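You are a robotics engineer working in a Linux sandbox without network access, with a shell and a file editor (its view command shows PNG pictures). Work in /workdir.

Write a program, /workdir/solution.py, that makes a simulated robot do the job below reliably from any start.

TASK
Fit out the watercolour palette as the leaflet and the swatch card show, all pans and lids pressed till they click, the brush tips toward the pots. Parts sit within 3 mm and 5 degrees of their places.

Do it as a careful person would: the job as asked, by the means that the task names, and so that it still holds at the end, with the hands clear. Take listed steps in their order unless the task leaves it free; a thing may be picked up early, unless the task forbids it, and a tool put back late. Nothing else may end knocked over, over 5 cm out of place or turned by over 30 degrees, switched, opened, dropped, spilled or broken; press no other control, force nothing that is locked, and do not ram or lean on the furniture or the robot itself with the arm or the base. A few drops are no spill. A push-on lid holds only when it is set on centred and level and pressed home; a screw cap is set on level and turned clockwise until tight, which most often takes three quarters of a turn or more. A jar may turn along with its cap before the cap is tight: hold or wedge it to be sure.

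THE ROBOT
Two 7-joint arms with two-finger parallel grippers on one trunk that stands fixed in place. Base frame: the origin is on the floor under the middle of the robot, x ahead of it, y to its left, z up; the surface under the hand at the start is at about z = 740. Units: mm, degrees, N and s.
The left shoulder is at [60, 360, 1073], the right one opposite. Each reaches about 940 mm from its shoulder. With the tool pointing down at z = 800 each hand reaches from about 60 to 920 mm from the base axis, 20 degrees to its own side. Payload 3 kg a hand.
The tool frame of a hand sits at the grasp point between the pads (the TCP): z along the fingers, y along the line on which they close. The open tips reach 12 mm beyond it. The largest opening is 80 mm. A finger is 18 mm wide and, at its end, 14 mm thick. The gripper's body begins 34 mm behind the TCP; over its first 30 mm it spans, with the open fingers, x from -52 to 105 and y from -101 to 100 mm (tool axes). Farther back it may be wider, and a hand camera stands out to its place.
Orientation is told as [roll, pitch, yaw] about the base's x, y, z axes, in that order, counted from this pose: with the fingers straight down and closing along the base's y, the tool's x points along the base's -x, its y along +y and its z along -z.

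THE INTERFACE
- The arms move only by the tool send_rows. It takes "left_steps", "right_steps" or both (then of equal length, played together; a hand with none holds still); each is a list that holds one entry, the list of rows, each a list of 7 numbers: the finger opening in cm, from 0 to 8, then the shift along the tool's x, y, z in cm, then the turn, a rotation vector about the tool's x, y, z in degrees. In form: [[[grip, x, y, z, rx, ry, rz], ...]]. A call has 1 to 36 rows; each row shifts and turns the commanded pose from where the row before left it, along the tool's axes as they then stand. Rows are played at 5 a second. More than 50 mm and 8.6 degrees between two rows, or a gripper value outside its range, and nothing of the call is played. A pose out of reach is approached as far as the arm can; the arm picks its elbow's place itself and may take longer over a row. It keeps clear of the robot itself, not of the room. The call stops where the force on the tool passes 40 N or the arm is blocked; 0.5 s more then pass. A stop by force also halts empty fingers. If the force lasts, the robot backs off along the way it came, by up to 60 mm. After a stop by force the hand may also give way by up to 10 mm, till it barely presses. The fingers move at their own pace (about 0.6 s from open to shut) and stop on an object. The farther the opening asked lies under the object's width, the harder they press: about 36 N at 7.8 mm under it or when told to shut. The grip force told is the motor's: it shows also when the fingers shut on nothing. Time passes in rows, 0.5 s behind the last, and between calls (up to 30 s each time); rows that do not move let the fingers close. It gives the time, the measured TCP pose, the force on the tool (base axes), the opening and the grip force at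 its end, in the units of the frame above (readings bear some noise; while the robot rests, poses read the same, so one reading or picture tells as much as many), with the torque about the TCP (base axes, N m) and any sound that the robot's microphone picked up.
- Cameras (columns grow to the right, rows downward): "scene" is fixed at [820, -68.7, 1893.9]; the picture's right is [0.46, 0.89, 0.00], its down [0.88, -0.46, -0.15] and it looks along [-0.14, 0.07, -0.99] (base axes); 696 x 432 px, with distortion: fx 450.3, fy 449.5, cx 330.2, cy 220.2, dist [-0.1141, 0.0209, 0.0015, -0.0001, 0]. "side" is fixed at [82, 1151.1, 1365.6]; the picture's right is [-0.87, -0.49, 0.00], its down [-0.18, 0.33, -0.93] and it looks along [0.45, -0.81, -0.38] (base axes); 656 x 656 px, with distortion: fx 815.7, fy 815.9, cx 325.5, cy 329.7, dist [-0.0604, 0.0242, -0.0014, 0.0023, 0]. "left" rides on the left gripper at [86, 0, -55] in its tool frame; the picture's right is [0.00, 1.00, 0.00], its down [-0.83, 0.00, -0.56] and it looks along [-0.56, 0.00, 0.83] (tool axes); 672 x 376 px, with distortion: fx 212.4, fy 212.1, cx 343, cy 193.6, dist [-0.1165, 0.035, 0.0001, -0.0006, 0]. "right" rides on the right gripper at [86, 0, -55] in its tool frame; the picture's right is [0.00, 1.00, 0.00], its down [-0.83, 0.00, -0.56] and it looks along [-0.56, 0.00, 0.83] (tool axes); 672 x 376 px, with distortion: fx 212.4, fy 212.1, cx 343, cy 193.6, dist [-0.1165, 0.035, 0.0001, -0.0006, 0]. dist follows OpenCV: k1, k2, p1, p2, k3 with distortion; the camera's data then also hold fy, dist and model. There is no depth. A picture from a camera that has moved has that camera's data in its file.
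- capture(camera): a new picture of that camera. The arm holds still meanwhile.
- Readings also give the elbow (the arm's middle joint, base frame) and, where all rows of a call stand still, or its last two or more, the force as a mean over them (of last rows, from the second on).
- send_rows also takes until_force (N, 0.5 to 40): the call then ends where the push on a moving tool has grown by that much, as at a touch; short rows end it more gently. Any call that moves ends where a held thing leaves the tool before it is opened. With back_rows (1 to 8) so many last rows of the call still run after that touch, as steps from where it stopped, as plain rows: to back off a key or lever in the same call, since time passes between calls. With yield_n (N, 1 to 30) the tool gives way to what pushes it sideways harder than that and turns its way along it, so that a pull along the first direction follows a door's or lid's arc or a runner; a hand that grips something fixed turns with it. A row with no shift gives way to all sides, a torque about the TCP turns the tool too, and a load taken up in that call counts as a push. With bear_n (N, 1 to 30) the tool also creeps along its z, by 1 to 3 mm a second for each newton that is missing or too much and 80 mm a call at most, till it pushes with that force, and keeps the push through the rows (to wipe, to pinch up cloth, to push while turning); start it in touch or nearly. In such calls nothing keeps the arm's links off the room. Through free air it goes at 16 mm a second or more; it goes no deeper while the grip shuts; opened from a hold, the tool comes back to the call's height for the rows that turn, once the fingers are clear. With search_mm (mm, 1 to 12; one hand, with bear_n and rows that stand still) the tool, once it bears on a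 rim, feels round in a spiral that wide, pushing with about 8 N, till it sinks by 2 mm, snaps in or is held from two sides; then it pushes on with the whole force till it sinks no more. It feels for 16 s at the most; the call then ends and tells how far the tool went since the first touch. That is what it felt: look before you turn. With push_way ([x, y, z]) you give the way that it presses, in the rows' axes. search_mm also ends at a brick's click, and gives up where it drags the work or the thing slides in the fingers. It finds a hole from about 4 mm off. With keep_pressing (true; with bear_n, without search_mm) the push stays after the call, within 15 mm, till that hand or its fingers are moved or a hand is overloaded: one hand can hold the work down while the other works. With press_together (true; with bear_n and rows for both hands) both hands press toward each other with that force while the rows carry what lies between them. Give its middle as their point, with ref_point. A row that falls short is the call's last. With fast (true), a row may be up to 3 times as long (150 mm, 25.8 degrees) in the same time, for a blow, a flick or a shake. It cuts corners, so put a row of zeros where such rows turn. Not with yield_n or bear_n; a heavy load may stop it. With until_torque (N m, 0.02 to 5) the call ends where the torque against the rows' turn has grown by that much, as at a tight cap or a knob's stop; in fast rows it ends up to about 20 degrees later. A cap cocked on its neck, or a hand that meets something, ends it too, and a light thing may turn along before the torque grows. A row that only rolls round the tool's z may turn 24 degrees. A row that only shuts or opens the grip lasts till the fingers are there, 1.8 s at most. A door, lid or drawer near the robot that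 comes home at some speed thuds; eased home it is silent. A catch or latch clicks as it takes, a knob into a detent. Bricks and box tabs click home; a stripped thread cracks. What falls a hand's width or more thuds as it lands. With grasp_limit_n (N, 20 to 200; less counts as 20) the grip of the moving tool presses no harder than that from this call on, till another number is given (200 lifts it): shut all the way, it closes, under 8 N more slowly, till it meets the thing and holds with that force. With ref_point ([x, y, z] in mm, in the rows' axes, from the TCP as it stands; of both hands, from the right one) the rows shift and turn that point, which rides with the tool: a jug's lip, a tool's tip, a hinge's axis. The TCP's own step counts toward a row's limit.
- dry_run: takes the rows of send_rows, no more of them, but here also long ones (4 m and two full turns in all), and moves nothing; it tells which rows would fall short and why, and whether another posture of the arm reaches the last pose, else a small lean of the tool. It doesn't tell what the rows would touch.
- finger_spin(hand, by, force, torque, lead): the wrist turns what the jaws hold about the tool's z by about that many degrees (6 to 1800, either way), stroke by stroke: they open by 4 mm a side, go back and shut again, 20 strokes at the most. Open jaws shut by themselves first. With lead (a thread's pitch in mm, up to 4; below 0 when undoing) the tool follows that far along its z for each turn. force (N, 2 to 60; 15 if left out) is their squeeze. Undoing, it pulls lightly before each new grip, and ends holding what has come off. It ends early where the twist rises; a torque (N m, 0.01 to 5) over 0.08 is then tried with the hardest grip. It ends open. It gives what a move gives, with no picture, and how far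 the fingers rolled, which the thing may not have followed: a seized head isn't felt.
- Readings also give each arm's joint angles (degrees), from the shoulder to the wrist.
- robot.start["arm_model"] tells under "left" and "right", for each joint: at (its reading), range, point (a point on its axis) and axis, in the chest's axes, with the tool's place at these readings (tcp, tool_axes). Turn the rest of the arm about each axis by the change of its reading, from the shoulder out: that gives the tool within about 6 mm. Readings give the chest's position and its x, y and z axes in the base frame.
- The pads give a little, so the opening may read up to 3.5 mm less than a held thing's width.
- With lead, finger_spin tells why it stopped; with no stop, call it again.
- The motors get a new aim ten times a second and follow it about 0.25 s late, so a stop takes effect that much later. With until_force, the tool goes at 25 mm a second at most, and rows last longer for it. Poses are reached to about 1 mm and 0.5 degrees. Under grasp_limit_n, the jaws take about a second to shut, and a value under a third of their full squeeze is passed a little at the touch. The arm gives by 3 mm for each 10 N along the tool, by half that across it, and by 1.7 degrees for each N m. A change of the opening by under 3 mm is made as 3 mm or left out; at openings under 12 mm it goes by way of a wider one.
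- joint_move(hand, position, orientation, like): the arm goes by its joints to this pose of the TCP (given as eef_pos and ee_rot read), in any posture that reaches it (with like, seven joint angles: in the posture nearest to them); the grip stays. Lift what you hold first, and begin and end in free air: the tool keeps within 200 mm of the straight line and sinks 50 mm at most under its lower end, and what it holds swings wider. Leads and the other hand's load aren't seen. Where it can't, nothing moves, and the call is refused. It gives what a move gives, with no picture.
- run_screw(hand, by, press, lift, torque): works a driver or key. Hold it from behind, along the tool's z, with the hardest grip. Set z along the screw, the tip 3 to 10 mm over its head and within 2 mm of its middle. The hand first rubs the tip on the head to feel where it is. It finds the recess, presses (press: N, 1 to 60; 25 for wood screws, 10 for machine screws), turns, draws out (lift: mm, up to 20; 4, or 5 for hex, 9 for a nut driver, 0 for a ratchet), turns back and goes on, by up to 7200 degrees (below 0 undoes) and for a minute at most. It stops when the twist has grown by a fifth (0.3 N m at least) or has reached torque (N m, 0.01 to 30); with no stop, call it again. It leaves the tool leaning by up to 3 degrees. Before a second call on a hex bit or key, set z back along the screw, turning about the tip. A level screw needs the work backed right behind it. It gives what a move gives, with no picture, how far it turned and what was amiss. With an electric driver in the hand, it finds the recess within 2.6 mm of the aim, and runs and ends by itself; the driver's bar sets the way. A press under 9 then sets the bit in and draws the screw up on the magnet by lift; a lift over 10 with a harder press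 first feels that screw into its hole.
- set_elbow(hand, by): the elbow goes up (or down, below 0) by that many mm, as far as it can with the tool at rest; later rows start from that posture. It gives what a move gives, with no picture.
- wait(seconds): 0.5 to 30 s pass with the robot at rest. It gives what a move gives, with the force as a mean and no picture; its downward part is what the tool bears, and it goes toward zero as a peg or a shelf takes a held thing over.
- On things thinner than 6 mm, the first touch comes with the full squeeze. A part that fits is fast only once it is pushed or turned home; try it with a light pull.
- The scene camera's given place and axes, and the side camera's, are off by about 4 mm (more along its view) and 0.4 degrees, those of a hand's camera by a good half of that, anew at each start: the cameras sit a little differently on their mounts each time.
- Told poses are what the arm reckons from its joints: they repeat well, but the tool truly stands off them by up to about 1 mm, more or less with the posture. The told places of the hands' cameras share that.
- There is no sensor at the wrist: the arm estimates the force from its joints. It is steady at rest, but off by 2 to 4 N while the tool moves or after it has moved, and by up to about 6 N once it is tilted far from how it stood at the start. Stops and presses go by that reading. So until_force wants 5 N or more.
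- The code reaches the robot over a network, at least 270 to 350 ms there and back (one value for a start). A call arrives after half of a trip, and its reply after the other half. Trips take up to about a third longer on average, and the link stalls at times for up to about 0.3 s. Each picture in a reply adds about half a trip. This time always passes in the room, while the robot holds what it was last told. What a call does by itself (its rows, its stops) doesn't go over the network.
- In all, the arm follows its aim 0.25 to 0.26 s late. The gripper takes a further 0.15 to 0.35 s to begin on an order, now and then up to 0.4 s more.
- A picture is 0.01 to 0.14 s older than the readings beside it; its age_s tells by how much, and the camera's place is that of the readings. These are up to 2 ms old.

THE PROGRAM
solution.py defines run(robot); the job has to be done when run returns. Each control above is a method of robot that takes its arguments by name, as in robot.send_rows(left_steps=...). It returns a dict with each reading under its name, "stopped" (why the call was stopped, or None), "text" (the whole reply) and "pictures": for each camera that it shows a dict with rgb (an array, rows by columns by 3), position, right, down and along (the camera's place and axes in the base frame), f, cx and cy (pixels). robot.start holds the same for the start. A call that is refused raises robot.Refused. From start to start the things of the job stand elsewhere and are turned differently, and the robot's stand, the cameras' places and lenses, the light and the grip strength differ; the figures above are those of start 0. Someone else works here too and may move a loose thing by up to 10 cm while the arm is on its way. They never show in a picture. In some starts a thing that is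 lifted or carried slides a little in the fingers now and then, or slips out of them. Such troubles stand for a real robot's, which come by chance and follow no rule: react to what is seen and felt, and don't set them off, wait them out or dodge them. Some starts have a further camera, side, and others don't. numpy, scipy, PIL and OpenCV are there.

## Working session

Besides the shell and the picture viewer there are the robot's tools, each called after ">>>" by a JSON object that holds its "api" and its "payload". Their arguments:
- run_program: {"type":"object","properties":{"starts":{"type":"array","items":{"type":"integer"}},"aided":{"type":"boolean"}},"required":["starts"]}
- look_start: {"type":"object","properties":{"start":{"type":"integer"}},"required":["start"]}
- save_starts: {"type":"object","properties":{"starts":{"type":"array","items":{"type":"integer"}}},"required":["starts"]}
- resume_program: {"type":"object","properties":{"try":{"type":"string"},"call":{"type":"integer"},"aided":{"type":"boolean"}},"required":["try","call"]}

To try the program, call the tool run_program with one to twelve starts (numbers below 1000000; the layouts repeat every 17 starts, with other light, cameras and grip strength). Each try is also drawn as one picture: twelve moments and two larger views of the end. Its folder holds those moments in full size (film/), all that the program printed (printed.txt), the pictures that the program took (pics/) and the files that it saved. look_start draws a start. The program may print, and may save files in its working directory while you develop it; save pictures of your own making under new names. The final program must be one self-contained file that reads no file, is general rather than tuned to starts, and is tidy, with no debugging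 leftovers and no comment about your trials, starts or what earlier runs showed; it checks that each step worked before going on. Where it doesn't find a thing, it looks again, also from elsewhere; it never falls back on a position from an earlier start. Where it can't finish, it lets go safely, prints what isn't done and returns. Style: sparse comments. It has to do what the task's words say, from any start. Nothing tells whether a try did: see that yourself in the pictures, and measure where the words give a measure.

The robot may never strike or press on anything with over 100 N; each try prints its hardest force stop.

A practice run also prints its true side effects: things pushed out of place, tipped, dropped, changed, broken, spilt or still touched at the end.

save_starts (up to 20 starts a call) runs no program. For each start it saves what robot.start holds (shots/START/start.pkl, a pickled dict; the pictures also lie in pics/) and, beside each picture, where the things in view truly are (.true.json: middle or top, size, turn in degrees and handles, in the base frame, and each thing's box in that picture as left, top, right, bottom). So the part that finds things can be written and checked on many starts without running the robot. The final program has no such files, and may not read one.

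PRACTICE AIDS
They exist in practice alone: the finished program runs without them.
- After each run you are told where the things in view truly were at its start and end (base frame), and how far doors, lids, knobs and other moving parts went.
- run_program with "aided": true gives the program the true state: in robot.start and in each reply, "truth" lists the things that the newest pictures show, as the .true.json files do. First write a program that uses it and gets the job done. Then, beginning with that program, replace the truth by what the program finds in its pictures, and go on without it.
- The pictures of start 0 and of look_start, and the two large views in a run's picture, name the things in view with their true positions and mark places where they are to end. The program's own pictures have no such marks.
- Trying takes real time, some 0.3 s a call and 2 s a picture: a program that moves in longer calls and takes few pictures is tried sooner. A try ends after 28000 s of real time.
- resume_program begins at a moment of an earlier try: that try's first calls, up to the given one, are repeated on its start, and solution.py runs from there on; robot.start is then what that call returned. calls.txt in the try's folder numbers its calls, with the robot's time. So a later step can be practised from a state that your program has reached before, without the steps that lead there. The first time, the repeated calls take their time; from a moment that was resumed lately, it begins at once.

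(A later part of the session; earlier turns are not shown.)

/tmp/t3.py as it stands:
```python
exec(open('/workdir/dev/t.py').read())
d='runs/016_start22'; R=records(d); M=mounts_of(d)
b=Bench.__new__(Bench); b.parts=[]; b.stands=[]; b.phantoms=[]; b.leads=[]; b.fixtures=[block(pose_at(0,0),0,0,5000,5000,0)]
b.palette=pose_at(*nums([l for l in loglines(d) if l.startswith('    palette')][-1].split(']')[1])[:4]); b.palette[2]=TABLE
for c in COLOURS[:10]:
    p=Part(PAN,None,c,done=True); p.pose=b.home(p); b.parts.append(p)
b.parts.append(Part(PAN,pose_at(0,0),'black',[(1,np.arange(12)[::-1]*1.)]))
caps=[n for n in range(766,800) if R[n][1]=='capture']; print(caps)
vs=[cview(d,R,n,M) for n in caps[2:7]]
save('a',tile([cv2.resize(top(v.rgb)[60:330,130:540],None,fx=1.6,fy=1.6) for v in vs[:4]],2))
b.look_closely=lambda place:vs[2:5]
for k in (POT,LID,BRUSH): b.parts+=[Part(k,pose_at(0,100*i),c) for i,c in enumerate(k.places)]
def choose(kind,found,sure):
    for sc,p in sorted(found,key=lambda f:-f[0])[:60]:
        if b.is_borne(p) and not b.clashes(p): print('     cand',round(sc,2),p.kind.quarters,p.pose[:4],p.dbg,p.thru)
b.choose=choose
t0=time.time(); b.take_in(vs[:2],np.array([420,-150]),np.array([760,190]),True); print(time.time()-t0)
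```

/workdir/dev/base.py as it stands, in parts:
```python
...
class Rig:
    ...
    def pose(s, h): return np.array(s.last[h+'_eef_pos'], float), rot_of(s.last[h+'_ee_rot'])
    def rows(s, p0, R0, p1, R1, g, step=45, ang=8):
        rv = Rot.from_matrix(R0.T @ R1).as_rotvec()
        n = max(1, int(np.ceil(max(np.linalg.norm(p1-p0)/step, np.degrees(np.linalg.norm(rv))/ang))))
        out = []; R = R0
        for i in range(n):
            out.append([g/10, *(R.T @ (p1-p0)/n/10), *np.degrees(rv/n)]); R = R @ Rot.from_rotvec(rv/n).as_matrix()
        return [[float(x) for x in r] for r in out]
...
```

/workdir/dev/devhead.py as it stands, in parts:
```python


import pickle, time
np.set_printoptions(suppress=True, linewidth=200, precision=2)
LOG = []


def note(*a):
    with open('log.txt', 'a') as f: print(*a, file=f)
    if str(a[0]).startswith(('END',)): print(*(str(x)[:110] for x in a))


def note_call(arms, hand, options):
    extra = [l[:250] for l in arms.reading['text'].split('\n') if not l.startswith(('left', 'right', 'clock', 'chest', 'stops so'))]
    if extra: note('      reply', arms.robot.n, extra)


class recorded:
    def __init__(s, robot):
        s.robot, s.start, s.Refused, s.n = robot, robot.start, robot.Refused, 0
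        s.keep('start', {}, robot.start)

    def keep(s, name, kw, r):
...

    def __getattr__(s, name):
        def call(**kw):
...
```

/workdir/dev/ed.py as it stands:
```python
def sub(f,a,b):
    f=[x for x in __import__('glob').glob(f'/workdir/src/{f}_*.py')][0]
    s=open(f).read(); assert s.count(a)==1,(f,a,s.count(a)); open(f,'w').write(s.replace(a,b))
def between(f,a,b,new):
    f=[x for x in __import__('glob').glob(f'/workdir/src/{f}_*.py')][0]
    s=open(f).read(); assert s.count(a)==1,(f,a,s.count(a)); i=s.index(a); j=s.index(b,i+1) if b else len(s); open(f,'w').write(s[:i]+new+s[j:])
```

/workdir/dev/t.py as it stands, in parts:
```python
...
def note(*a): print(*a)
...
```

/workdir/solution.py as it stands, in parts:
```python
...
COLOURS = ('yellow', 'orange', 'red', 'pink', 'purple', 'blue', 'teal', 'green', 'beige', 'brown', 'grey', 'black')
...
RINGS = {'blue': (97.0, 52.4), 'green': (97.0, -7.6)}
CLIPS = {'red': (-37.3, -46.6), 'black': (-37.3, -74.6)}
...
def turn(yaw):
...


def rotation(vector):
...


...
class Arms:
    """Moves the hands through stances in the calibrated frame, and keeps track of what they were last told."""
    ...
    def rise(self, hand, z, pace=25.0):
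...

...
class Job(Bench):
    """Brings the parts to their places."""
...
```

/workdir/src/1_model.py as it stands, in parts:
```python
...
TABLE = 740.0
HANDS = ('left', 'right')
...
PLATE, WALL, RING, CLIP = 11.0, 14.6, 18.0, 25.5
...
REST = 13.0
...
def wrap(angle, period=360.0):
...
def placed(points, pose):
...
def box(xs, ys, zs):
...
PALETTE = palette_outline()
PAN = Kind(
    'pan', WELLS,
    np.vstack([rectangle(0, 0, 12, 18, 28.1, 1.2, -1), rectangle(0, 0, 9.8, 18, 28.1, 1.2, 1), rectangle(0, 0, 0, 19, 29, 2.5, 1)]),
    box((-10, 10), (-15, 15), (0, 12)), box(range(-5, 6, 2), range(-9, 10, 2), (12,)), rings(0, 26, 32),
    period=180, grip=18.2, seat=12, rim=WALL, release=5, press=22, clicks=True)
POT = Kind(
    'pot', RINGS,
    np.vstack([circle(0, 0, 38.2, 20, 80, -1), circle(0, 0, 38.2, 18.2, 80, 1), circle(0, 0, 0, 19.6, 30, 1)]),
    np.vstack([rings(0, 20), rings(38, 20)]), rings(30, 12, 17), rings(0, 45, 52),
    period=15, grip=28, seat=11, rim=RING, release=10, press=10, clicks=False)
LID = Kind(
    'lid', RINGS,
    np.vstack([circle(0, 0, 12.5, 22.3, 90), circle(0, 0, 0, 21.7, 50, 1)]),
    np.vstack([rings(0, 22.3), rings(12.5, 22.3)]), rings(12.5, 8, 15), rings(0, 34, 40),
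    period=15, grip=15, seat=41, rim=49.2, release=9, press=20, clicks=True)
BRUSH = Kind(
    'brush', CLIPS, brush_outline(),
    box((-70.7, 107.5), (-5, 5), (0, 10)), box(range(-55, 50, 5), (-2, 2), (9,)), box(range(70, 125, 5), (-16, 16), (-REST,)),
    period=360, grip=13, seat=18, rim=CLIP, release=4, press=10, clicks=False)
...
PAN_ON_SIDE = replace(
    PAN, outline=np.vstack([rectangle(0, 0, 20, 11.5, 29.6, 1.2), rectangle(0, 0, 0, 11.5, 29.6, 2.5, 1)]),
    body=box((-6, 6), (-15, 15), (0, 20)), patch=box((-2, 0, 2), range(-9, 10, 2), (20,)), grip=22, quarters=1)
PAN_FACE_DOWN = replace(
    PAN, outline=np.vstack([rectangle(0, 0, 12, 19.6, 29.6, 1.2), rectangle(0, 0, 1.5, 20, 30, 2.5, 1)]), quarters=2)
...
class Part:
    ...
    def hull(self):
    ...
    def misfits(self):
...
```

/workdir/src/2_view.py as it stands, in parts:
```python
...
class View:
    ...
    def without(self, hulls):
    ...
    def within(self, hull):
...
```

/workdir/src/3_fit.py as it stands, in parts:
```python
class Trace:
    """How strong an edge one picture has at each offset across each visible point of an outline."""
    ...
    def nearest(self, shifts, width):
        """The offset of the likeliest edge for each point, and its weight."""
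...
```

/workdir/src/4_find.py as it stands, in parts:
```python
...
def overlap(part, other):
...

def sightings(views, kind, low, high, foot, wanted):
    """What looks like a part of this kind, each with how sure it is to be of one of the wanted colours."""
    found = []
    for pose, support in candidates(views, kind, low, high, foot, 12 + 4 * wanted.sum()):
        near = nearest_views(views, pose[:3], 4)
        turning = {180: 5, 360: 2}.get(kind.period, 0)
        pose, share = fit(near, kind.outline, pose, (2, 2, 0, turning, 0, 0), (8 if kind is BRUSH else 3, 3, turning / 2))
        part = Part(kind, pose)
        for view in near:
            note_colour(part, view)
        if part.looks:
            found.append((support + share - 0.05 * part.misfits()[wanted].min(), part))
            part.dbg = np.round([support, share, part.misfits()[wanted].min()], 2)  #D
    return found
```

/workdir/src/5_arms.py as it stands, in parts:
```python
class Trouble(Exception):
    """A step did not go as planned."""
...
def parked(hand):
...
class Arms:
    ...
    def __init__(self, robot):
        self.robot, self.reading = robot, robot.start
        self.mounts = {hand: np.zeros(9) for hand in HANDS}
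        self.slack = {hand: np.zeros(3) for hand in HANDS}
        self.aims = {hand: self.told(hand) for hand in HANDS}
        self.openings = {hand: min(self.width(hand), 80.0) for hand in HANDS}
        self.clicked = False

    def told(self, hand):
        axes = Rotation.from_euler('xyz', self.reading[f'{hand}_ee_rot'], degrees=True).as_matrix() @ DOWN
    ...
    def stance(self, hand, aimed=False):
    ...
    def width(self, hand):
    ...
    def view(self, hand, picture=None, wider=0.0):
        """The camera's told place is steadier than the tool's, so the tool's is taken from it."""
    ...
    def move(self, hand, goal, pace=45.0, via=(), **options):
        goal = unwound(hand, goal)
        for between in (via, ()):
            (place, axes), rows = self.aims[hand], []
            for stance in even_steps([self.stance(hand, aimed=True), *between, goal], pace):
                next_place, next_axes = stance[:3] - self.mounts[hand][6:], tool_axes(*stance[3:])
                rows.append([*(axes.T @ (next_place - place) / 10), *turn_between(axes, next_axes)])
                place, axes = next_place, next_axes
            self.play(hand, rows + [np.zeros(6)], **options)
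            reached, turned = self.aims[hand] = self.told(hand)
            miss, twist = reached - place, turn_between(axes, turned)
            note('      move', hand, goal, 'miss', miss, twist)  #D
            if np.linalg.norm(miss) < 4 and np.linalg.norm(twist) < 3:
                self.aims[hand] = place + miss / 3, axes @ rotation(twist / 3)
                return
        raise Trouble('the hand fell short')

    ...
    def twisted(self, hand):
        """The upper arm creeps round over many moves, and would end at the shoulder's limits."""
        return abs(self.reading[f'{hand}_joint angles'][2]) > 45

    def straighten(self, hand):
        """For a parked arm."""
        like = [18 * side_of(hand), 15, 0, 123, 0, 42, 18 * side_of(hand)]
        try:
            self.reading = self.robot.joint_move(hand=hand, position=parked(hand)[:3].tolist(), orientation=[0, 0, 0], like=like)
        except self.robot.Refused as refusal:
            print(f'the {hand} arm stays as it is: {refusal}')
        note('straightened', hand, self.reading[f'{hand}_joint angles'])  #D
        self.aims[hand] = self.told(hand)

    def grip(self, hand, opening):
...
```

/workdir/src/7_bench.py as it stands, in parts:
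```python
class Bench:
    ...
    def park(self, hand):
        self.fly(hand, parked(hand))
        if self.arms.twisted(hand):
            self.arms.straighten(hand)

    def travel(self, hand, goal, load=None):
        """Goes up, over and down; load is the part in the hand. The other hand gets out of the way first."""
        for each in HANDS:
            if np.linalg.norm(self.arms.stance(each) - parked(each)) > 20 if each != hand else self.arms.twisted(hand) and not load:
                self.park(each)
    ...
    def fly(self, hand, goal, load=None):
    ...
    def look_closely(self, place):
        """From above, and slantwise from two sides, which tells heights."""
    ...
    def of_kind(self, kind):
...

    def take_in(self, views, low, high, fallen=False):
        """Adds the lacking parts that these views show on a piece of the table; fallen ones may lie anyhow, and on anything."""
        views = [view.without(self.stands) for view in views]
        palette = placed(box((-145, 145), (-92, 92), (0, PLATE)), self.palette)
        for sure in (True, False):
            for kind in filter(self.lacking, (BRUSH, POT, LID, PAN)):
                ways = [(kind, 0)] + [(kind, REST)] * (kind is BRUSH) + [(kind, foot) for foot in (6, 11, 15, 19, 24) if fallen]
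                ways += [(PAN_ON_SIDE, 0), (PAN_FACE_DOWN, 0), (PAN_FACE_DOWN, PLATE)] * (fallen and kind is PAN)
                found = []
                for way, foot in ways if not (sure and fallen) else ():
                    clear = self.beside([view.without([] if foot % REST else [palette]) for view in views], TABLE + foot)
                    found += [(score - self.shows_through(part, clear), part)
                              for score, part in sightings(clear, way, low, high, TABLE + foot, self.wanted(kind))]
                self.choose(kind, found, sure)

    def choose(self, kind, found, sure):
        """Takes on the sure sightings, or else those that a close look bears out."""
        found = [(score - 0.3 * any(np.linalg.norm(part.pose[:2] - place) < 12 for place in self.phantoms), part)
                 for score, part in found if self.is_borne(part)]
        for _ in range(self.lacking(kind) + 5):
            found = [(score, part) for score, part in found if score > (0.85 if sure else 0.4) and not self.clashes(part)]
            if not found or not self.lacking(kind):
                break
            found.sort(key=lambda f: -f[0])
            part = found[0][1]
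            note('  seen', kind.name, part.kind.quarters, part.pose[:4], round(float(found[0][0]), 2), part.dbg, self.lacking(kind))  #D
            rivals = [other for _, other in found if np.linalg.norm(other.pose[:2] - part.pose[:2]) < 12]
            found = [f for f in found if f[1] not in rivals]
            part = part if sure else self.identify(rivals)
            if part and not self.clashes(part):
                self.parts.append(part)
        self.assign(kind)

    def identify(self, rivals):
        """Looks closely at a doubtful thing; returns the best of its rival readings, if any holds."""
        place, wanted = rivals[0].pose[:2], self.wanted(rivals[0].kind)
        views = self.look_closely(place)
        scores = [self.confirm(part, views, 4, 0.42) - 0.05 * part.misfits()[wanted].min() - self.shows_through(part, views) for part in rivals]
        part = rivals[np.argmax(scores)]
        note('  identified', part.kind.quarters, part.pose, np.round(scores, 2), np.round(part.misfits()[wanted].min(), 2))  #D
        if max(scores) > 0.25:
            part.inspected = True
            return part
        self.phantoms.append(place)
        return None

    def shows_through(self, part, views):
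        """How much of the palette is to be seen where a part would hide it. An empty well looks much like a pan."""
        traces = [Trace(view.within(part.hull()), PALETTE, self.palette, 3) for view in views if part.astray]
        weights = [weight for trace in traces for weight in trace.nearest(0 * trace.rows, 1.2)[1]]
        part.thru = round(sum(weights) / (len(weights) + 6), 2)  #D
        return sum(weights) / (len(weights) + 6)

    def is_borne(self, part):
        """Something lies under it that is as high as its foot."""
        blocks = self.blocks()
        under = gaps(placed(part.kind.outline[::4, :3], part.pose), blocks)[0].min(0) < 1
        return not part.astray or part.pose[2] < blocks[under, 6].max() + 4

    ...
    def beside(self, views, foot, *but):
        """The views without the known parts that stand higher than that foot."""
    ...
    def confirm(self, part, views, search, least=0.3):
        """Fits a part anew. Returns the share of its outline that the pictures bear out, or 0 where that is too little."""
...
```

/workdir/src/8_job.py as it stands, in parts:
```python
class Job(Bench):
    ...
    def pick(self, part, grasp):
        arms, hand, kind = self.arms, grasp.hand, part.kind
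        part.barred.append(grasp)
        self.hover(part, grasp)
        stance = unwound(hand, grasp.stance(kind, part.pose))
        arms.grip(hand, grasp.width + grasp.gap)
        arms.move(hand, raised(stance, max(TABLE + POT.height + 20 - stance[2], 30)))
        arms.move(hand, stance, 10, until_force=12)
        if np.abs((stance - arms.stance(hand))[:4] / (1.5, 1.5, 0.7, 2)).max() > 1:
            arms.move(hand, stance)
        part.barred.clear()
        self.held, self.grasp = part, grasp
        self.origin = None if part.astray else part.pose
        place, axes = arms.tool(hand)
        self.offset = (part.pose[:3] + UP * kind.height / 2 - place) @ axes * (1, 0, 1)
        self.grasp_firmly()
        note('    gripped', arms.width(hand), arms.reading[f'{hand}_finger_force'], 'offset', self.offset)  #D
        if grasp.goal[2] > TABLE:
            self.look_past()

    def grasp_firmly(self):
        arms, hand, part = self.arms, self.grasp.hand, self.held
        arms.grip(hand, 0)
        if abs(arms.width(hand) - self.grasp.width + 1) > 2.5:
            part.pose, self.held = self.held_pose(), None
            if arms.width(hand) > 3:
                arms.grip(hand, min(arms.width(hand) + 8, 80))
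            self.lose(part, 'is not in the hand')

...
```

View /workdir/v/a.png

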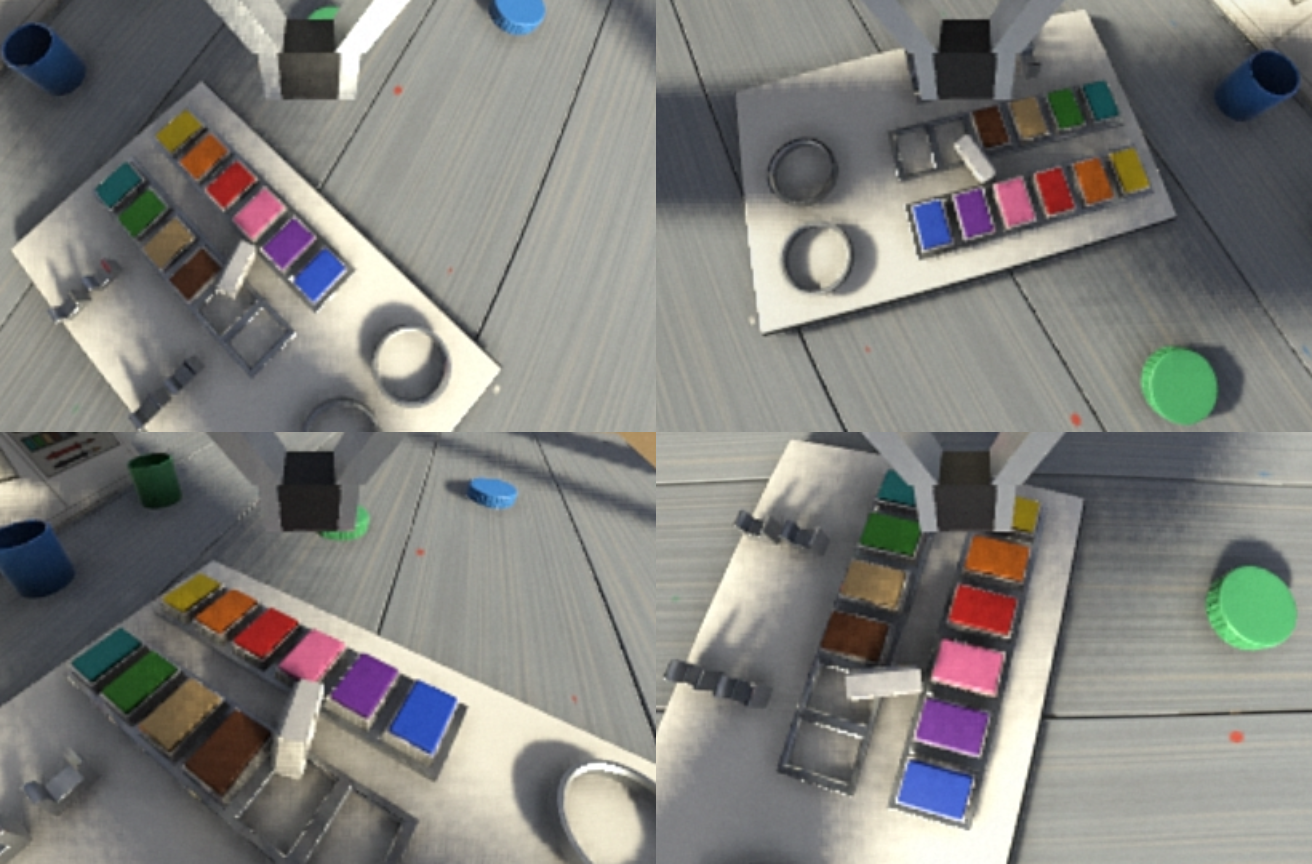

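```bash
cd /workdir && python - <<'E'
exec(open('dev/ed.py').read())
between(7,'''    def take_in(self''','''    def choose(self''','''    def take_in(self, views, low, high, fallen=False):
        """Adds the lacking parts that these views show on a piece of the table; fallen ones may lie anyhow, and on anything."""
        views = [view.without(self.stands) for view in views]
        palette = placed(box((-145, 145), (-92, 92), (0, PLATE)), self.palette)
        for sure in (False,) if fallen else (True, False):
            for kind in filter(self.lacking, (BRUSH, POT, LID, PAN)):
                found = []
                for way, foot in ways_to_lie(kind, fallen):
                    clear = self.beside([view.without([palette] * (foot in (0, REST))) for view in views], TABLE + foot)
                    found += [(score - self.doubt(part, clear), part)
                              for score, part in sightings(clear, way, low, high, TABLE + foot, self.wanted(kind))]
                self.choose(kind, found, sure)

''')
between(7,'''    def identify(self''','''    def is_borne(self''','''    def identify(self, rivals):
        """Looks closely at a doubtful thing; returns the best of its rival readings, if any holds."""
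        wanted = self.wanted(rivals[0].kind)
        self.phantoms.append(rivals[0].pose[:2])
        views = self.look_closely(rivals[0].pose)
        scores = [self.confirm(part, views, 4, 0.42) - 0.05 * part.misfits()[wanted].min() - self.doubt(part, views) for part in rivals]
        part = rivals[np.argmax(scores)]
        note('  identified', part.kind.quarters, part.pose, np.round(scores, 2), np.round(part.misfits()[wanted].min(), 2))  #D
        if max(scores) < 0.25:
            return None
        self.phantoms.pop()
        part.inspected = True
        return part

    def doubt(self, part, views):
        """Wells, clips and seated pans look like fallen pans; but they lie square, and a fallen thing hides what is behind it."""
        traces = [Trace(view.within(part.hull()), PALETTE, self.palette, 3) for view in views if part.astray]
        showing = [weight for trace in traces for weight in trace.nearest(0 * trace.rows, 1.2)[1]]
        square = part.astray and part.kind.period == 180 and abs(wrap(part.pose[3] - self.palette[3], 90)) < 6
        twin = square and any(overlap(part, pan) > 380 for pan in self.of_kind(PAN))
        part.thru = round(sum(showing) / (len(showing) + 6), 2)  #D
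        return sum(showing) / (len(showing) + 6) + 0.25 * (square and part.kind.quarters > 0) + twin

''')
sub(4,'''def sightings(views''','''def ways_to_lie(kind, fallen):
    """Pairs of a kind, as it stands or tumbled, and the height of its foot."""
    ways = [(kind, 0)] + [(kind, REST)] * (kind is BRUSH)
    if fallen:
        ways += product([kind], (6, PLATE, WALL, 19, 24))
        ways += product([PAN_ON_SIDE, PAN_FACE_DOWN] * (kind is PAN), (0, PLATE, WALL, 24))
    return ways


def sightings(views''')
sub(4,"foot, 12 + 4 * wanted.sum()):","foot, 12 + 4 * wanted.sum() + 8 * (foot > TABLE + REST)):")
sub(7,'''        self.fly(hand, parked(hand))
        if self.arms.twisted(hand):
            self.arms.straighten(hand)
''','''        try:
            self.fly(hand, parked(hand))
        except Trouble:
            if not self.arms.cramped[hand] or self.arms.stance(hand)[2] < TABLE + 90:
                raise
        if self.arms.twisted(hand):
            self.arms.straighten(hand)
''')
sub(5,'''        self.clicked = False

''','''        self.cramped = dict.fromkeys(HANDS, False)
        self.clicked = False

''')
sub(5,'''        raise Trouble('the hand fell short')''','''        self.cramped[hand] = True
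        raise Trouble('the hand fell short')''')
sub(5,'''        return abs(self.reading[f'{hand}_joint angles'][2]) > 45''','''        return self.cramped[hand] or abs(self.reading[f'{hand}_joint angles'][2]) > 45''')
sub(5,'''        """For a parked arm."""
''','''        """Parks the arm by its joints, in an easy posture."""
''')
sub(5,'''self.reading[f'{hand}_joint angles'])  #D
        self.aims[hand] = self.told(hand)''','''self.reading[f'{hand}_joint angles'])  #D
        self.aims[hand], self.cramped[hand] = self.told(hand), False''')
sub(8,'''                arms.grip(hand, 0)
                for lean''','''                arms.grip(hand, 0)
                if abs(arms.width(hand) - grasp.width) > 4:
                    raise Trouble(f'the {part.name} is not in the hand')
                for lean''')
sub(8,'''        self.grasp_firmly()
        note('    gripped',''','''        self.phantoms.append(part.pose[:2])
        self.grasp_firmly()
        self.phantoms.pop()
        note('    gripped',''')
E
sed -i 's/^b.choose=choose/b.choose=lambda k,f,s:(choose(k,f,s),Bench.choose(b,k,f,s))/; s/\[:60\]/[:12]/' /tmp/t3.py; python /tmp/t3.py | grep -v confirm | head -30
```

```text
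[768, 770, 772, 774, 776, 778, 781, 783, 785, 788, 790, 792, 795, 797, 799]
     cand 0.83 1 [593.28  10.89 764.     4.87] [0.46 0.64 2.11] 0.16
     cand 0.79 1 [595.77  13.46 751.     6.23] [0.39 0.52 2.05] 0.02
     cand 0.79 0 [601.93 105.77 751.   165.48] [0.24 0.56 0.13] 0.0
     cand 0.78 1 [595.05  13.31 754.6    5.94] [0.41 0.5  2.18] 0.02
     cand 0.78 0 [690.97  10.69 759.   165.55] [0.61 0.75 8.81] 0.14
     cand 0.78 0 [602.97 108.56 746.   166.38] [0.22 0.57 0.41] 0.0
     cand 0.73 1 [596.79 103.57 751.   173.84] [0.41 0.51 2.04] 0.08
     cand 0.73 0 [650.66 -33.4  764.   167.15] [ 0.69  0.65 10.69] 0.08
     cand 0.73 0 [601.15 103.7  754.6  165.23] [0.25 0.49 0.14] 0.0
     cand 0.7 0 [675.32 -38.97 764.   165.29] [ 0.67  0.65 11.72] 0.03
     cand 0.69 1 [661.41  69.37 764.   154.9 ] [0.3  0.45 1.05] 0.0
     cand 0.69 0 [566.03  44.16 746.   166.07] [0.41 0.6  1.71] 0.23
  seen pan 1 [593.28  10.89 764.     4.87] 0.83 [0.46 0.64 2.11] 1
  identified 1 [595.52  16.53 756.04   9.04   8.24   2.66] [0.23 0.2  0.31] 1.97
20.55049705505371
```

```bash
cd /workdir && python - <<'E'
exec(open('dev/ed.py').read())
sub(7," + 0.25 * (square and part.kind.quarters > 0) + twin"," + 0.2 * square + twin")
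E
cat > dev/e8.py <<'E'

_seat, _survey, _play = Job.seat, Job.survey, Arms.play
ST = {}
def survey(job):
    _survey(job)
    rng = ST['rng'] = np.random.default_rng(int(job.palette[0] * 100))
    ST['plan'] = {c + ' pan' for c in rng.choice(COLOURS, NPANS, replace=False)} | {rng.choice(list(RINGS)) + ' pot', rng.choice(list(RINGS)) + ' lid', rng.choice(list(CLIPS)) + ' brush'}
    ST['job'] = job
def seat(job):
    ST['now'] = job.held.name in ST['plan']; ST['plan'].discard(job.held.name)
    try: _seat(job)
    finally: ST['now'] = False
def play(arms, hand, rows, **options):
    if ST.get('now') and len(rows) > 3:
        job = ST['job']; p, A = arms.aims[hand]; over = []; ps = []
        for i, r in enumerate(rows):
            p = p + A @ np.array(r[:3]) * 10; A = A @ rotation(r[3:]); ps.append(p)
            uv = (p - job.palette[:3]) @ turn(job.palette[3])
            if abs(uv[0]) < 150 and abs(uv[1]) < 97 and np.any(r): over.append(i)
        if over:
            k = max(int(ST['rng'].choice(over)) - 1, 0); w = min(job.grasp.width + 25, 80) / 10; ST['now'] = False
            steps = [[0 if i < k else w, *map(float, r)] for i, r in enumerate(rows[:k + 3])] + [[w, 0, 0, 0, 0, 0, 0]] * 2
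            arms.reading = arms.robot.send_rows(**{hand + '_steps': [steps]})
            arms.aims[hand] = arms.told(hand); arms.openings[hand] = w * 10
            arms.rise(hand, arms.stance(hand)[2] + (45 if job.held.kind is POT else 25))
            raise Trouble('injected %s at uv %s' % (job.held.name, (ps[min(k + 1, len(ps) - 1)] - job.palette[:3]) @ turn(job.palette[3])))
    return _play(arms, hand, rows, **options)
Job.seat, Job.survey, Arms.play = seat, survey, play
NPANS = 3
E
cat > dev/ev.sh <<'E'
#!/bin/sh
# events of a run: troubles and what followed
for d in "$@"; do echo "== $d"; awk '/^TROUBLE/{t=1} t&&/^(STEP|TROUBLE|  seen|  ident|END|straight)/{print} /^    pressed/{if(t)print; t=0} /^END/&&!t{print}' $d/log.txt | sed -E 's/ +/ /g; s/array\(//; s/stopped in row//; s/; the commanded pose.*//' | cut -c1-125 | uniq; done
E
chmod +x dev/ev.sh; cat src/[0-9]*.py dev/devhead.py dev/e8.py > solution.py && python -m py_compile solution.py; python dev/plan.py | grep -c NONE
```

```text
0
```

>>> {"api": "run_program", "payload": {"starts": [23,24]}}

```text
start 23: the program ran to its end; ended at 1938 s after 895 calls; force stops 0; side effects: none; picture: runs/017_start23/film.png
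truly, at the start (base frame, mm): watercolour palette middle [619.0, -5.0, 753.0], turned -176.0 degrees; water pot middle [865.0, -422.0, 759.0], turned -139.0 degrees; water pot middle [660.0, -176.0, 759.0], turned 24.0 degrees; watercolour brush middle [802.0, 270.0, 758.0], turned -95.0 degrees; watercolour brush middle [762.0, 273.0, 758.0], turned -95.0 degrees; watercolour pan middle [817.0, -551.0, 746.0], turned -59.0 degrees; watercolour pan middle [808.0, 108.0, 746.0], turned 0.0 degrees; watercolour pan middle [469.0, -245.0, 746.0], turned 89.0 degrees; watercolour pan middle [715.0, 190.0, 746.0], turned -177.0 degrees; watercolour pan middle [669.0, 144.0, 746.0], turned 58.0 degrees; watercolour pan middle [852.0, -327.0, 746.0], turned 179.0 degrees; watercolour pan middle [623.0, 305.0, 746.0], turned -84.0 degrees; watercolour pan middle [711.0, -351.0, 746.0], turned 68.0 degrees; watercolour pan middle [734.0, -462.0, 746.0], turned -61.0 degrees; watercolour pan middle [625.0, 207.0, 746.0], turned -168.0 degrees; watercolour pan middle [864.0, 230.0, 746.0], turned 0.0 degrees
truly, at the end (base frame, mm): watercolour palette middle [618.0, -4.0, 753.0], turned -176.0 degrees; water pot middle [525.0, -63.0, 770.0], turned -105.0 degrees; water pot middle [520.0, -4.0, 770.0], turned 32.0 degrees; watercolour brush middle [634.0, 43.0, 763.0], turned -176.0 degrees; watercolour brush middle [630.0, 71.0, 763.0], turned -176.0 degrees; watercolour pan middle [738.0, -48.0, 757.0], turned 4.0 degrees; watercolour pan middle [711.0, -50.0, 757.0], turned 4.0 degrees; watercolour pan middle [684.0, -52.0, 757.0], turned 4.0 degrees; watercolour pan middle [657.0, -54.0, 757.0], turned -176.0 degrees; watercolour pan middle [630.0, -56.0, 757.0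], turned 4.0 degrees; watercolour pan middle [603.0, -58.0, 757.0], turned -176.0 degrees; watercolour pan middle [734.0, 6.0, 757.0], turned 4.0 degrees; watercolour pan middle [707.0, 4.0, 757.0], turned 4.0 degrees; watercolour pan middle [680.0, 2.0, 757.0], turned 4.0 degrees; watercolour pan middle [653.0, 0.0, 757.0], turned -176.0 degrees; watercolour pan middle [626.0, -2.0, 757.0], turned 5.0 degrees
red pan: injected red pan at uv [-20.05  85.25  44.28]
red pan: the red pan is not in the hand
blue pan: injected blue pan at uv [19.09 53.2  64.7 ]
blue pan: the blue pan is not in the hand
brown pan: stopped in row 4 (left hand): the held thing left the tool; the commanded pose is now the measured one
brown pan: the brown pan is not in the hand
black pan: injected black pan at uv [-23.39  54.64  50.87]
black pan: the black pan is not in the hand
green pot: stopped in row 3 (right hand): the held thing left the tool; the commanded pose is now the measured one
green pot: the green pot is not in the hand
green pot: stopped in row 5 (right hand): the held thing left the tool; the commanded pose is now the measured one
green pot: the green pot is not in the hand
green lid: injected green lid at uv [55.22 75.98 77.  ]
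green lid: the green lid is not in the hand
red brush: injected red brush at uv [-37.92 -46.89  63.6 ]
red brush: the red brush is not in the hand
END [] 18 1938.1

start 24: the program ran to its end; ended at 1955 s after 868 calls; force stops 0; side effects: none; picture: runs/017_start24/film.png
truly, at the start (base frame, mm): watercolour palette middle [589.0, -10.0, 753.0], turned -170.0 degrees; water pot middle [807.0, -424.0, 759.0], turned 39.0 degrees; water pot middle [589.0, -463.0, 759.0], turned -35.0 degrees; watercolour brush middle [817.0, 241.0, 758.0], turned -90.0 degrees; watercolour brush middle [777.0, 241.0, 758.0], turned -90.0 degrees; watercolour pan middle [755.0, -181.0, 746.0], turned 30.0 degrees; watercolour pan middle [552.0, 218.0, 746.0], turned -55.0 degrees; watercolour pan middle [564.0, -172.0, 746.0], turned 177.0 degrees; watercolour pan middle [561.0, 279.0, 746.0], turned 93.0 degrees; watercolour pan middle [625.0, 206.0, 746.0], turned 163.0 degrees; watercolour pan middle [690.0, -288.0, 746.0], turned 25.0 degrees; watercolour pan middle [671.0, 326.0, 746.0], turned 53.0 degrees; watercolour pan middle [418.0, -216.0, 746.0], turned -132.0 degrees; watercolour pan middle [791.0, -267.0, 746.0], turned -163.0 degrees; watercolour pan middle [597.0, 135.0, 746.0], turned 96.0 degrees; watercolour pan middle [699.0, 440.0, 746.0], turned -150.0 degrees
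truly, at the end (base frame, mm): watercolour palette middle [590.0, -11.0, 753.0], turned -170.0 degrees; water pot middle [504.0, -79.0, 771.0], turned 74.0 degrees; water pot middle [493.0, -20.0, 770.0], turned -38.0 degrees; watercolour brush middle [598.0, 38.0, 763.0], turned -170.0 degrees; watercolour brush middle [596.0, 66.0, 763.0], turned -170.0 degrees; watercolour pan middle [713.0, -41.0, 757.0], turned 10.0 degrees; watercolour pan middle [687.0, -46.0, 757.0], turned 10.0 degrees; watercolour pan middle [660.0, -51.0, 757.0], turned -170.0 degrees; watercolour pan middle [634.0, -56.0, 757.0], turned -170.0 degrees; watercolour pan middle [607.0, -60.0, 757.0], turned -170.0 degrees; watercolour pan middle [580.0, -65.0, 757.0], turned 10.0 degrees; watercolour pan middle [704.0, 12.0, 757.0], turned 10.0 degrees; watercolour pan middle [677.0, 7.0, 757.0], turned -170.0 degrees; watercolour pan middle [650.0, 2.0, 757.0], turned -170.0 degrees; watercolour pan middle [624.0, -2.0, 757.0], turned 10.0 degrees; watercolour pan middle [597.0, -7.0, 757.0], turned -170.0 degrees
yellow pan: injected yellow pan at uv [-118.82   79.47   54.31]
yellow pan: the yellow pan is not in the hand
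yellow pan: the hand fell short
yellow pan: stopped in row 2 (right hand): the held thing left the tool; the commanded pose is now the measured one
pink pan: injected pink pan at uv [-34.62  26.37  56.4 ]
pink pan: the pink pan is not in the hand
purple pan: injected purple pan at uv [-39.85 -73.12  43.79]
purple pan: the purple pan is not in the hand
black pan: stopped in row 10 (right hand): the held thing left the tool; the commanded pose is now the measured one
black pan: the black pan is not in the hand
blue pot: injected blue pot at uv [97.17 51.28 75.15]
blue pot: the blue pot is not in the hand
green lid: injected green lid at uv [79.75 16.28 77.14]
green lid: the green lid is not in the hand
green lid: the green lid is not where it was
red brush: injected red brush at uv [-102.47  -95.64   48.22]
red brush: the red brush is not in the hand
blue pot: the blue pot is not in the hand
not done: the blue pot
not done: the blue lid
END ['blue lid'] 17 1955.2
```

```bash
cd /workdir; dev/ev.sh runs/017_start24 | head -90; grep review runs/017_start23/log.txt | grep brush | cut -c1-120
```

```text
== runs/017_start24
TROUBLE 62 injected yellow pan at uv [-118.82 79.47 54.31]
TROUBLE 63 the yellow pan is not in the hand
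 seen pan 0 [ 729.42 -115.36 740. 25.93] 1.53 [0.81 0.74 0.31] 1
 identified 0 [ 728.29 -115.31 740. 26.93 0. 0. ] [0.7 0.05] 0.39
STEP yellow pan 201.2 ('right', 0, 0, 0, 10.0, 0, 0, [713.4 , -40.88, 752. , 370.38]))
TROUBLE 86 the hand fell short
STEP yellow pan 213.4 ('right', 90, 0, 0, 10.0, 0, 0, [ 730. , -120. , 740. , 26.57]))
straightened right [-15.1, 15.2, -3.4, 122.6, 1.4, 42.2, -19.3]
STEP yellow pan 246.9 ('right', 0, 0, 0, 10.0, 0, 0, [713.4 , -40.88, 752. , 370.38]))
 pressed yellow pan True -1.19
TROUBLE 122  2 (right hand): the held thing left the tool
STEP orange pan 279.0 ('left', 180, 0, 0, 10.0, 0, 0, [686.14, -44.97, 752. , 189.96]))
 pressed orange pan True -0.73
TROUBLE 172 injected pink pan at uv [-34.62 26.37 56.4 ]
TROUBLE 173 the pink pan is not in the hand
 seen pan 0 [620.2 7.35 754.6 172.17] 1.2 [0.63 0.67 1.15] 1
 identified 0 [619.51 7.8 754.9 171.96 2.99 -0.8 ] [ 0.56 0.57 -0.16 0.28 0.28 -0.49] 1.0
STEP pink pan 425.1 ('left', 0, 0, 0, 10.0, 0, 0, [ 610. , -150. , 740. , 171.96]))
STEP pink pan 460.5 ('right', 180, 0, 0, 10.0, 0, 0, [634.17, -55.57, 752. , 190.46]))
 pressed pink pan True -0.15
TROUBLE 238 injected purple pan at uv [-39.85 -73.12 43.79]
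TROUBLE 239 the purple pan is not in the hand
 seen pan 2 [658.7 122.17 740. 73.03] 1.51 [0.81 0.7 0.02] 1
 identified 2 [659.52 122.43 740. 72.32 0. 0. ] [ 0.63 0.29 -0. -0. ] 0.08
STEP purple pan 576.2 ('left', 180, 0, 0, 10.0, 0, 2, [520. , 150. , 740. , 42.32]))
STEP purple pan 605.0 ('left', 180, -48.0, 0, 10.0, 0.0, 2, False)
 seen pan 0 [522.07 150.53 740. 41.97] 1.41 [0.71 0.73 0.56] 1
 identified 0 [520.56 150.08 740. 42.21 0. 0. ] [0.62 0.26] 0.76
STEP purple pan 693.8 ('left', 0, 0, 0, 10.0, 0, 0, [607.72, -60.28, 752. , 370.53]))
 pressed purple pan True -1.01
TROUBLE 453  10 (right hand): the held thing left the tool
TROUBLE 454 the black pan is not in the hand
 seen pan 0 [ 601.17 -144.85 740. 174.3 ] 1.3 [0.61 0.71 0.36] 1
 identified 0 [ 600.02 -144.68 740. 173.54 0. 0. ] [ 0.71 0.49 -0.15] 0.36
STEP black pan 1030.8 ('right', 0, 0, 0, 10.0, 0, 0, [571.53, -13.05, 752. , 190.29]))
 pressed black pan True -1.23
TROUBLE 500 injected blue pot at uv [97.17 51.28 75.15]
TROUBLE 501 the blue pot is not in the hand
 seen pot 0 [515.93 -94.63 754.6 0. ] 1.45 [0.87 0.73 2.38] 1
 identified 0 [514.99 -93.36 755.83 0. 0.92 1.84] [ 0.51 0.48 0.27 -0.2 0.27 -0.2 0.51 -0.2 0.23 0.51 0.48 -0.21] 2.15
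STEP blue pot 1128.7 ('left', 0, 0, 0, 10.0, 0, 0, [ 520., -180., 740., 0.]))
STEP blue pot 1161.0 ('left', 225, 0, 0, 10.0, 0, 0, [504.31, -80.61, 751. , -4.6 ]))
 pressed blue pot False 0.14
TROUBLE 609 injected green lid at uv [79.75 16.28 77.14]
TROUBLE 610 the green lid is not in the hand
straightened right [-18.3, 15.1, -0.1, 122.8, -0.1, 41.9, -18.4]
 seen lid 0 [544.8 -68.11 754.6 0. ] 0.49 [0.27 0.44 4.16] 1
 identified 0 [543.96 -67.78 754.88 0. -0.14 2.33] [ 0.36 0.27 -0.26] 4.34
STEP green lid 1357.8 ('left', 15, 0, 0, 10.0, 0, 0, [400., -60., 740., 0.]))
TROUBLE 633 the green lid is not where it was
 seen lid 0 [543.22 -68.11 759. 0. ] 0.95 [0.47 0.68 3.7 ] 1
 identified 0 [544.37 -68.02 755.59 0. 1.08 1.08] [ 0.39 0.38 -0.27 -0.32 -0.27] 3.5
STEP green lid 1409.5 ('left', 15, 0, 0, 10.0, 0, 0, [400., -60., 740., 0.]))
STEP green lid 1442.5 ('right', 135, 0, 0, 10.0, 0, 0, [492.05, -21.5 , 781. , 370.37]))
 pressed green lid True 0.49
TROUBLE 697 injected red brush at uv [-102.47 -95.64 48.22]
TROUBLE 698 the red brush is not in the hand
 seen brush 0 [656.4 157.43 740. 207.86] 1.57 [0.87 0.74 0.99] 1
 identified 0 [656.78 157.74 740. 208.46 0. 0. ] [ 0.6 -0.05] 0.59
STEP red brush 1565.0 ('left', 180, 0, 0, 10.0, 0, 0, [617.99, 41.57, 758. , 190.46]))
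 pressed red brush False -0.3
TROUBLE 784 the blue pot is not in the hand
END ['blue lid'] 17 1955.2
    review red brush [863] [-0.93  0.19  0.  ] 0.17 0.64
    review black brush [884] [0.59 0.25 0.  ] -0.01 0.66
    review black brush [887, 889] [ 0.87 -0.13  0.  ] 0.13 0.65
    review red brush [887, 889] [-0.52 -0.02  0.  ] 0.07 0.75
```

```bash
cd /workdir && grep -B4 'TROUBLE 86 ' runs/017_start24/log.txt | cut -c1-170; awk '/STEP blue pot 1161/{t=1} t' runs/017_start24/log.txt | grep -E '^(STEP|TROUBLE|    review (blue|green)|    first|    pressed|    pot|    search|    confirm (blue|green)|    gripped)' | sed -E 's/ +/ /g' | cut -c1-150
```

```text
    confirm yellow pan [82] [ 728.03 -114.24  740.     26.57    0.      0.  ] moved [-0.27  1.08  0.   -0.36] 0.8
      move right [ 728.03 -114.24  798.     26.57    0.      0.  ] miss [-0.38  0.27  0.2 ] [ 0.   -0.1   0.17]
      move right [ 728.03 -114.24  758.2    26.57    0.      0.  ] miss [ 0.22 -0.13  4.8 ] [-0.4  -0.3  -0.03]
      move right [ 728.03 -114.24  758.2    26.57    0.      0.  ] miss [0.52 0.07 4.7 ] [-0.6  -0.2  -0.43]
TROUBLE 86 the hand fell short
STEP blue pot 1161.0 ('left', 225, 0, 0, 10.0, 0, 0, array([504.31, -80.61, 751. , -4.6 ]))
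 confirm blue pot [535] [ 518.88 -180.24 740. -0.2 0. 0. ] moved [-1. 0.24 0. 0. ] 0.58
 gripped 39.4 33.1 offset [ 0.51 -0. 8.47]
 first blue pot off [ 0.03 0.57 -0.01] 0.24
 pressed blue pot False 0.14
 review blue pot [553] [ 0.41 -0.28 0. ] 0.0 0.51
STEP green pot 1195.7 ('right', 150, 0, 0, 10.0, 0, 0, array([492.88, -21.12, 751. , 355.39]))
 confirm green pot [557] [ 589.08 -464.64 740. 0. 0. 0. ] moved [-0.15 -0.92 0. 0. ] 0.6
 gripped 39.1 33.1 offset [ 0.14 0. 10.1 ]
 first green pot off [-0.32 0.23 0.92] 0.82
 pressed green pot False 0.72
 review green pot [577] [-0.86 0.82 0. ] 0.0 0.75
STEP blue lid 1241.4 ('right', 150, 0, 0, 10.0, 0, 0, array([503.16, -80.36, 781. , 355.22]))
 confirm blue lid [581] [ 720.95 -483.5 740. 0. 0. 0. ] moved [ 0.9 -0.33 0. 0. ] 0.78
 gripped 44.2 33.1 offset [-0.08 -0. 9.04]
 pot [ 0.56 -0.74] 0.74
 pot [ 0.25 -0.54] 0.54
 first blue lid off [-0.11 -0.08 0.11] 0.22
 pressed blue lid True -1.28
STEP green lid 1283.1 ('right', 150, 0, 0, 10.0, 0, 0, array([492.54, -21.5 , 781. , 355.29]))
 confirm green lid [601] [ 672.28 -202.71 740. 0. 0. 0. ] moved [ 0.02 -0.66 0. 0. ] 0.75
 gripped 43.9 33.6 offset [-0.87 -0. 8.2 ]
TROUBLE 609 injected green lid at uv [79.75 16.28 77.14]
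TROUBLE 610 the green lid is not in the hand
STEP green lid 1357.8 ('left', 15, 0, 0, 10.0, 0, 0, array([400., -60., 740., 0.]))
 confirm green lid [633] [543.09 -68.21 754.88 0. -0.14 2.33] moved [-0.88 -0.43 0. 0. ] 0.1
TROUBLE 633 the green lid is not where it was
STEP green lid 1409.5 ('left', 15, 0, 0, 10.0, 0, 0, array([400., -60., 740., 0.]))
 confirm green lid [654] [543.89 -68.14 755.59 0. 1.08 1.08] moved [-0.48 -0.12 0. 0. ] 0.75
 gripped 43.7 32.7 offset [0.23 0. 9.33]
STEP green lid 1442.5 ('right', 135, 0, 0, 10.0, 0, 0, array([492.05, -21.5 , 781. , 370.37]))
 confirm green lid [669] [400.72 -60.29 740. -0.1 0. 0. ] moved [ 0.07 -0.16 0. 0. ] 0.71
 gripped 43.9 32.7 offset [-0.06 0. 8.5 ]
 pot [-0.76 0.27] 0.78
 pot [ 0.3 -0.41] 0.65
 first green lid off [ 0.5 -0.01 8.02] 7.99
 searched [0.11 0.68 0.52] 0.49
 pressed green lid True 0.49
STEP red brush 1489.3 ('left', 180, -10, -16, 10.0, 0, 0, array([617.72, 40.9 , 758. , 190.23]))
 gripped 9.1 32.9 offset [0.14 0. 9.03]
TROUBLE 697 injected red brush at uv [-102.47 -95.64 48.22]
TROUBLE 698 the red brush is not in the hand
STEP red brush 1565.0 ('left', 180, 0, 0, 10.0, 0, 0, array([617.99, 41.57, 758. , 190.46]))
 gripped 8.9 33.0 offset [-0.63 0. 9.37]
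 first red brush off [ 0.06 -0.47 0.14] -0.2
 pressed red brush False -0.3
STEP black brush 1596.6 ('left', 0, 0, 0, 10.0, 0, 0, array([613.92, 69.32, 758. , 190.21]))
 gripped 8.9 32.9 offset [ 0.27 -0. 8.27]
 first black brush off [-0.12 0.41 -0.19] 0.31
 pressed black brush False 0.31
 review blue lid [758, 760] [2.43 0.07 0. ] -0.0 0.3
 review blue lid [762, 764] [2.5 0.67 0. ] 0.0 0.64
 review blue pan [758, 760] [-0.08 -0.52 0. ] -0.21 0.72
 review green pan [758, 760] [ 0.29 -0.28 0. ] -0.28 0.59
 review blue pot [758, 760] [-4.47 -0.54 0. ] -0.0 0.33
 review blue pot [770, 772] [-4.85 -4. 0. ] -0.0 0.09
 review green lid [758, 760] [-1.92 -0.29 0. ] 0.0 0.48
STEP blue pot 1684.6 ('left', 135, 0, 0, 10.0, 0, 0, array([ 520. , -180. , 740. , 190.38]))
 confirm blue pot [779] [499.98 -79.08 751. 190.38 0. 0. ] moved [-4.4 0.91 0. 0. ] 0.33
TROUBLE 784 the blue pot is not in the hand
 review blue pan [855, 858] [ 0.17 -0.18 0. ] 0.05 0.66
 review green pan [855, 858] [ 2.62 -0.96 0. ] -0.14 0.53
 review green pan [860, 862] [ 0.82 -0.46 0. ] -0.54 0.64
 review green lid [855, 858] [-1.97 0.02 0. ] 0.0 0.51
```

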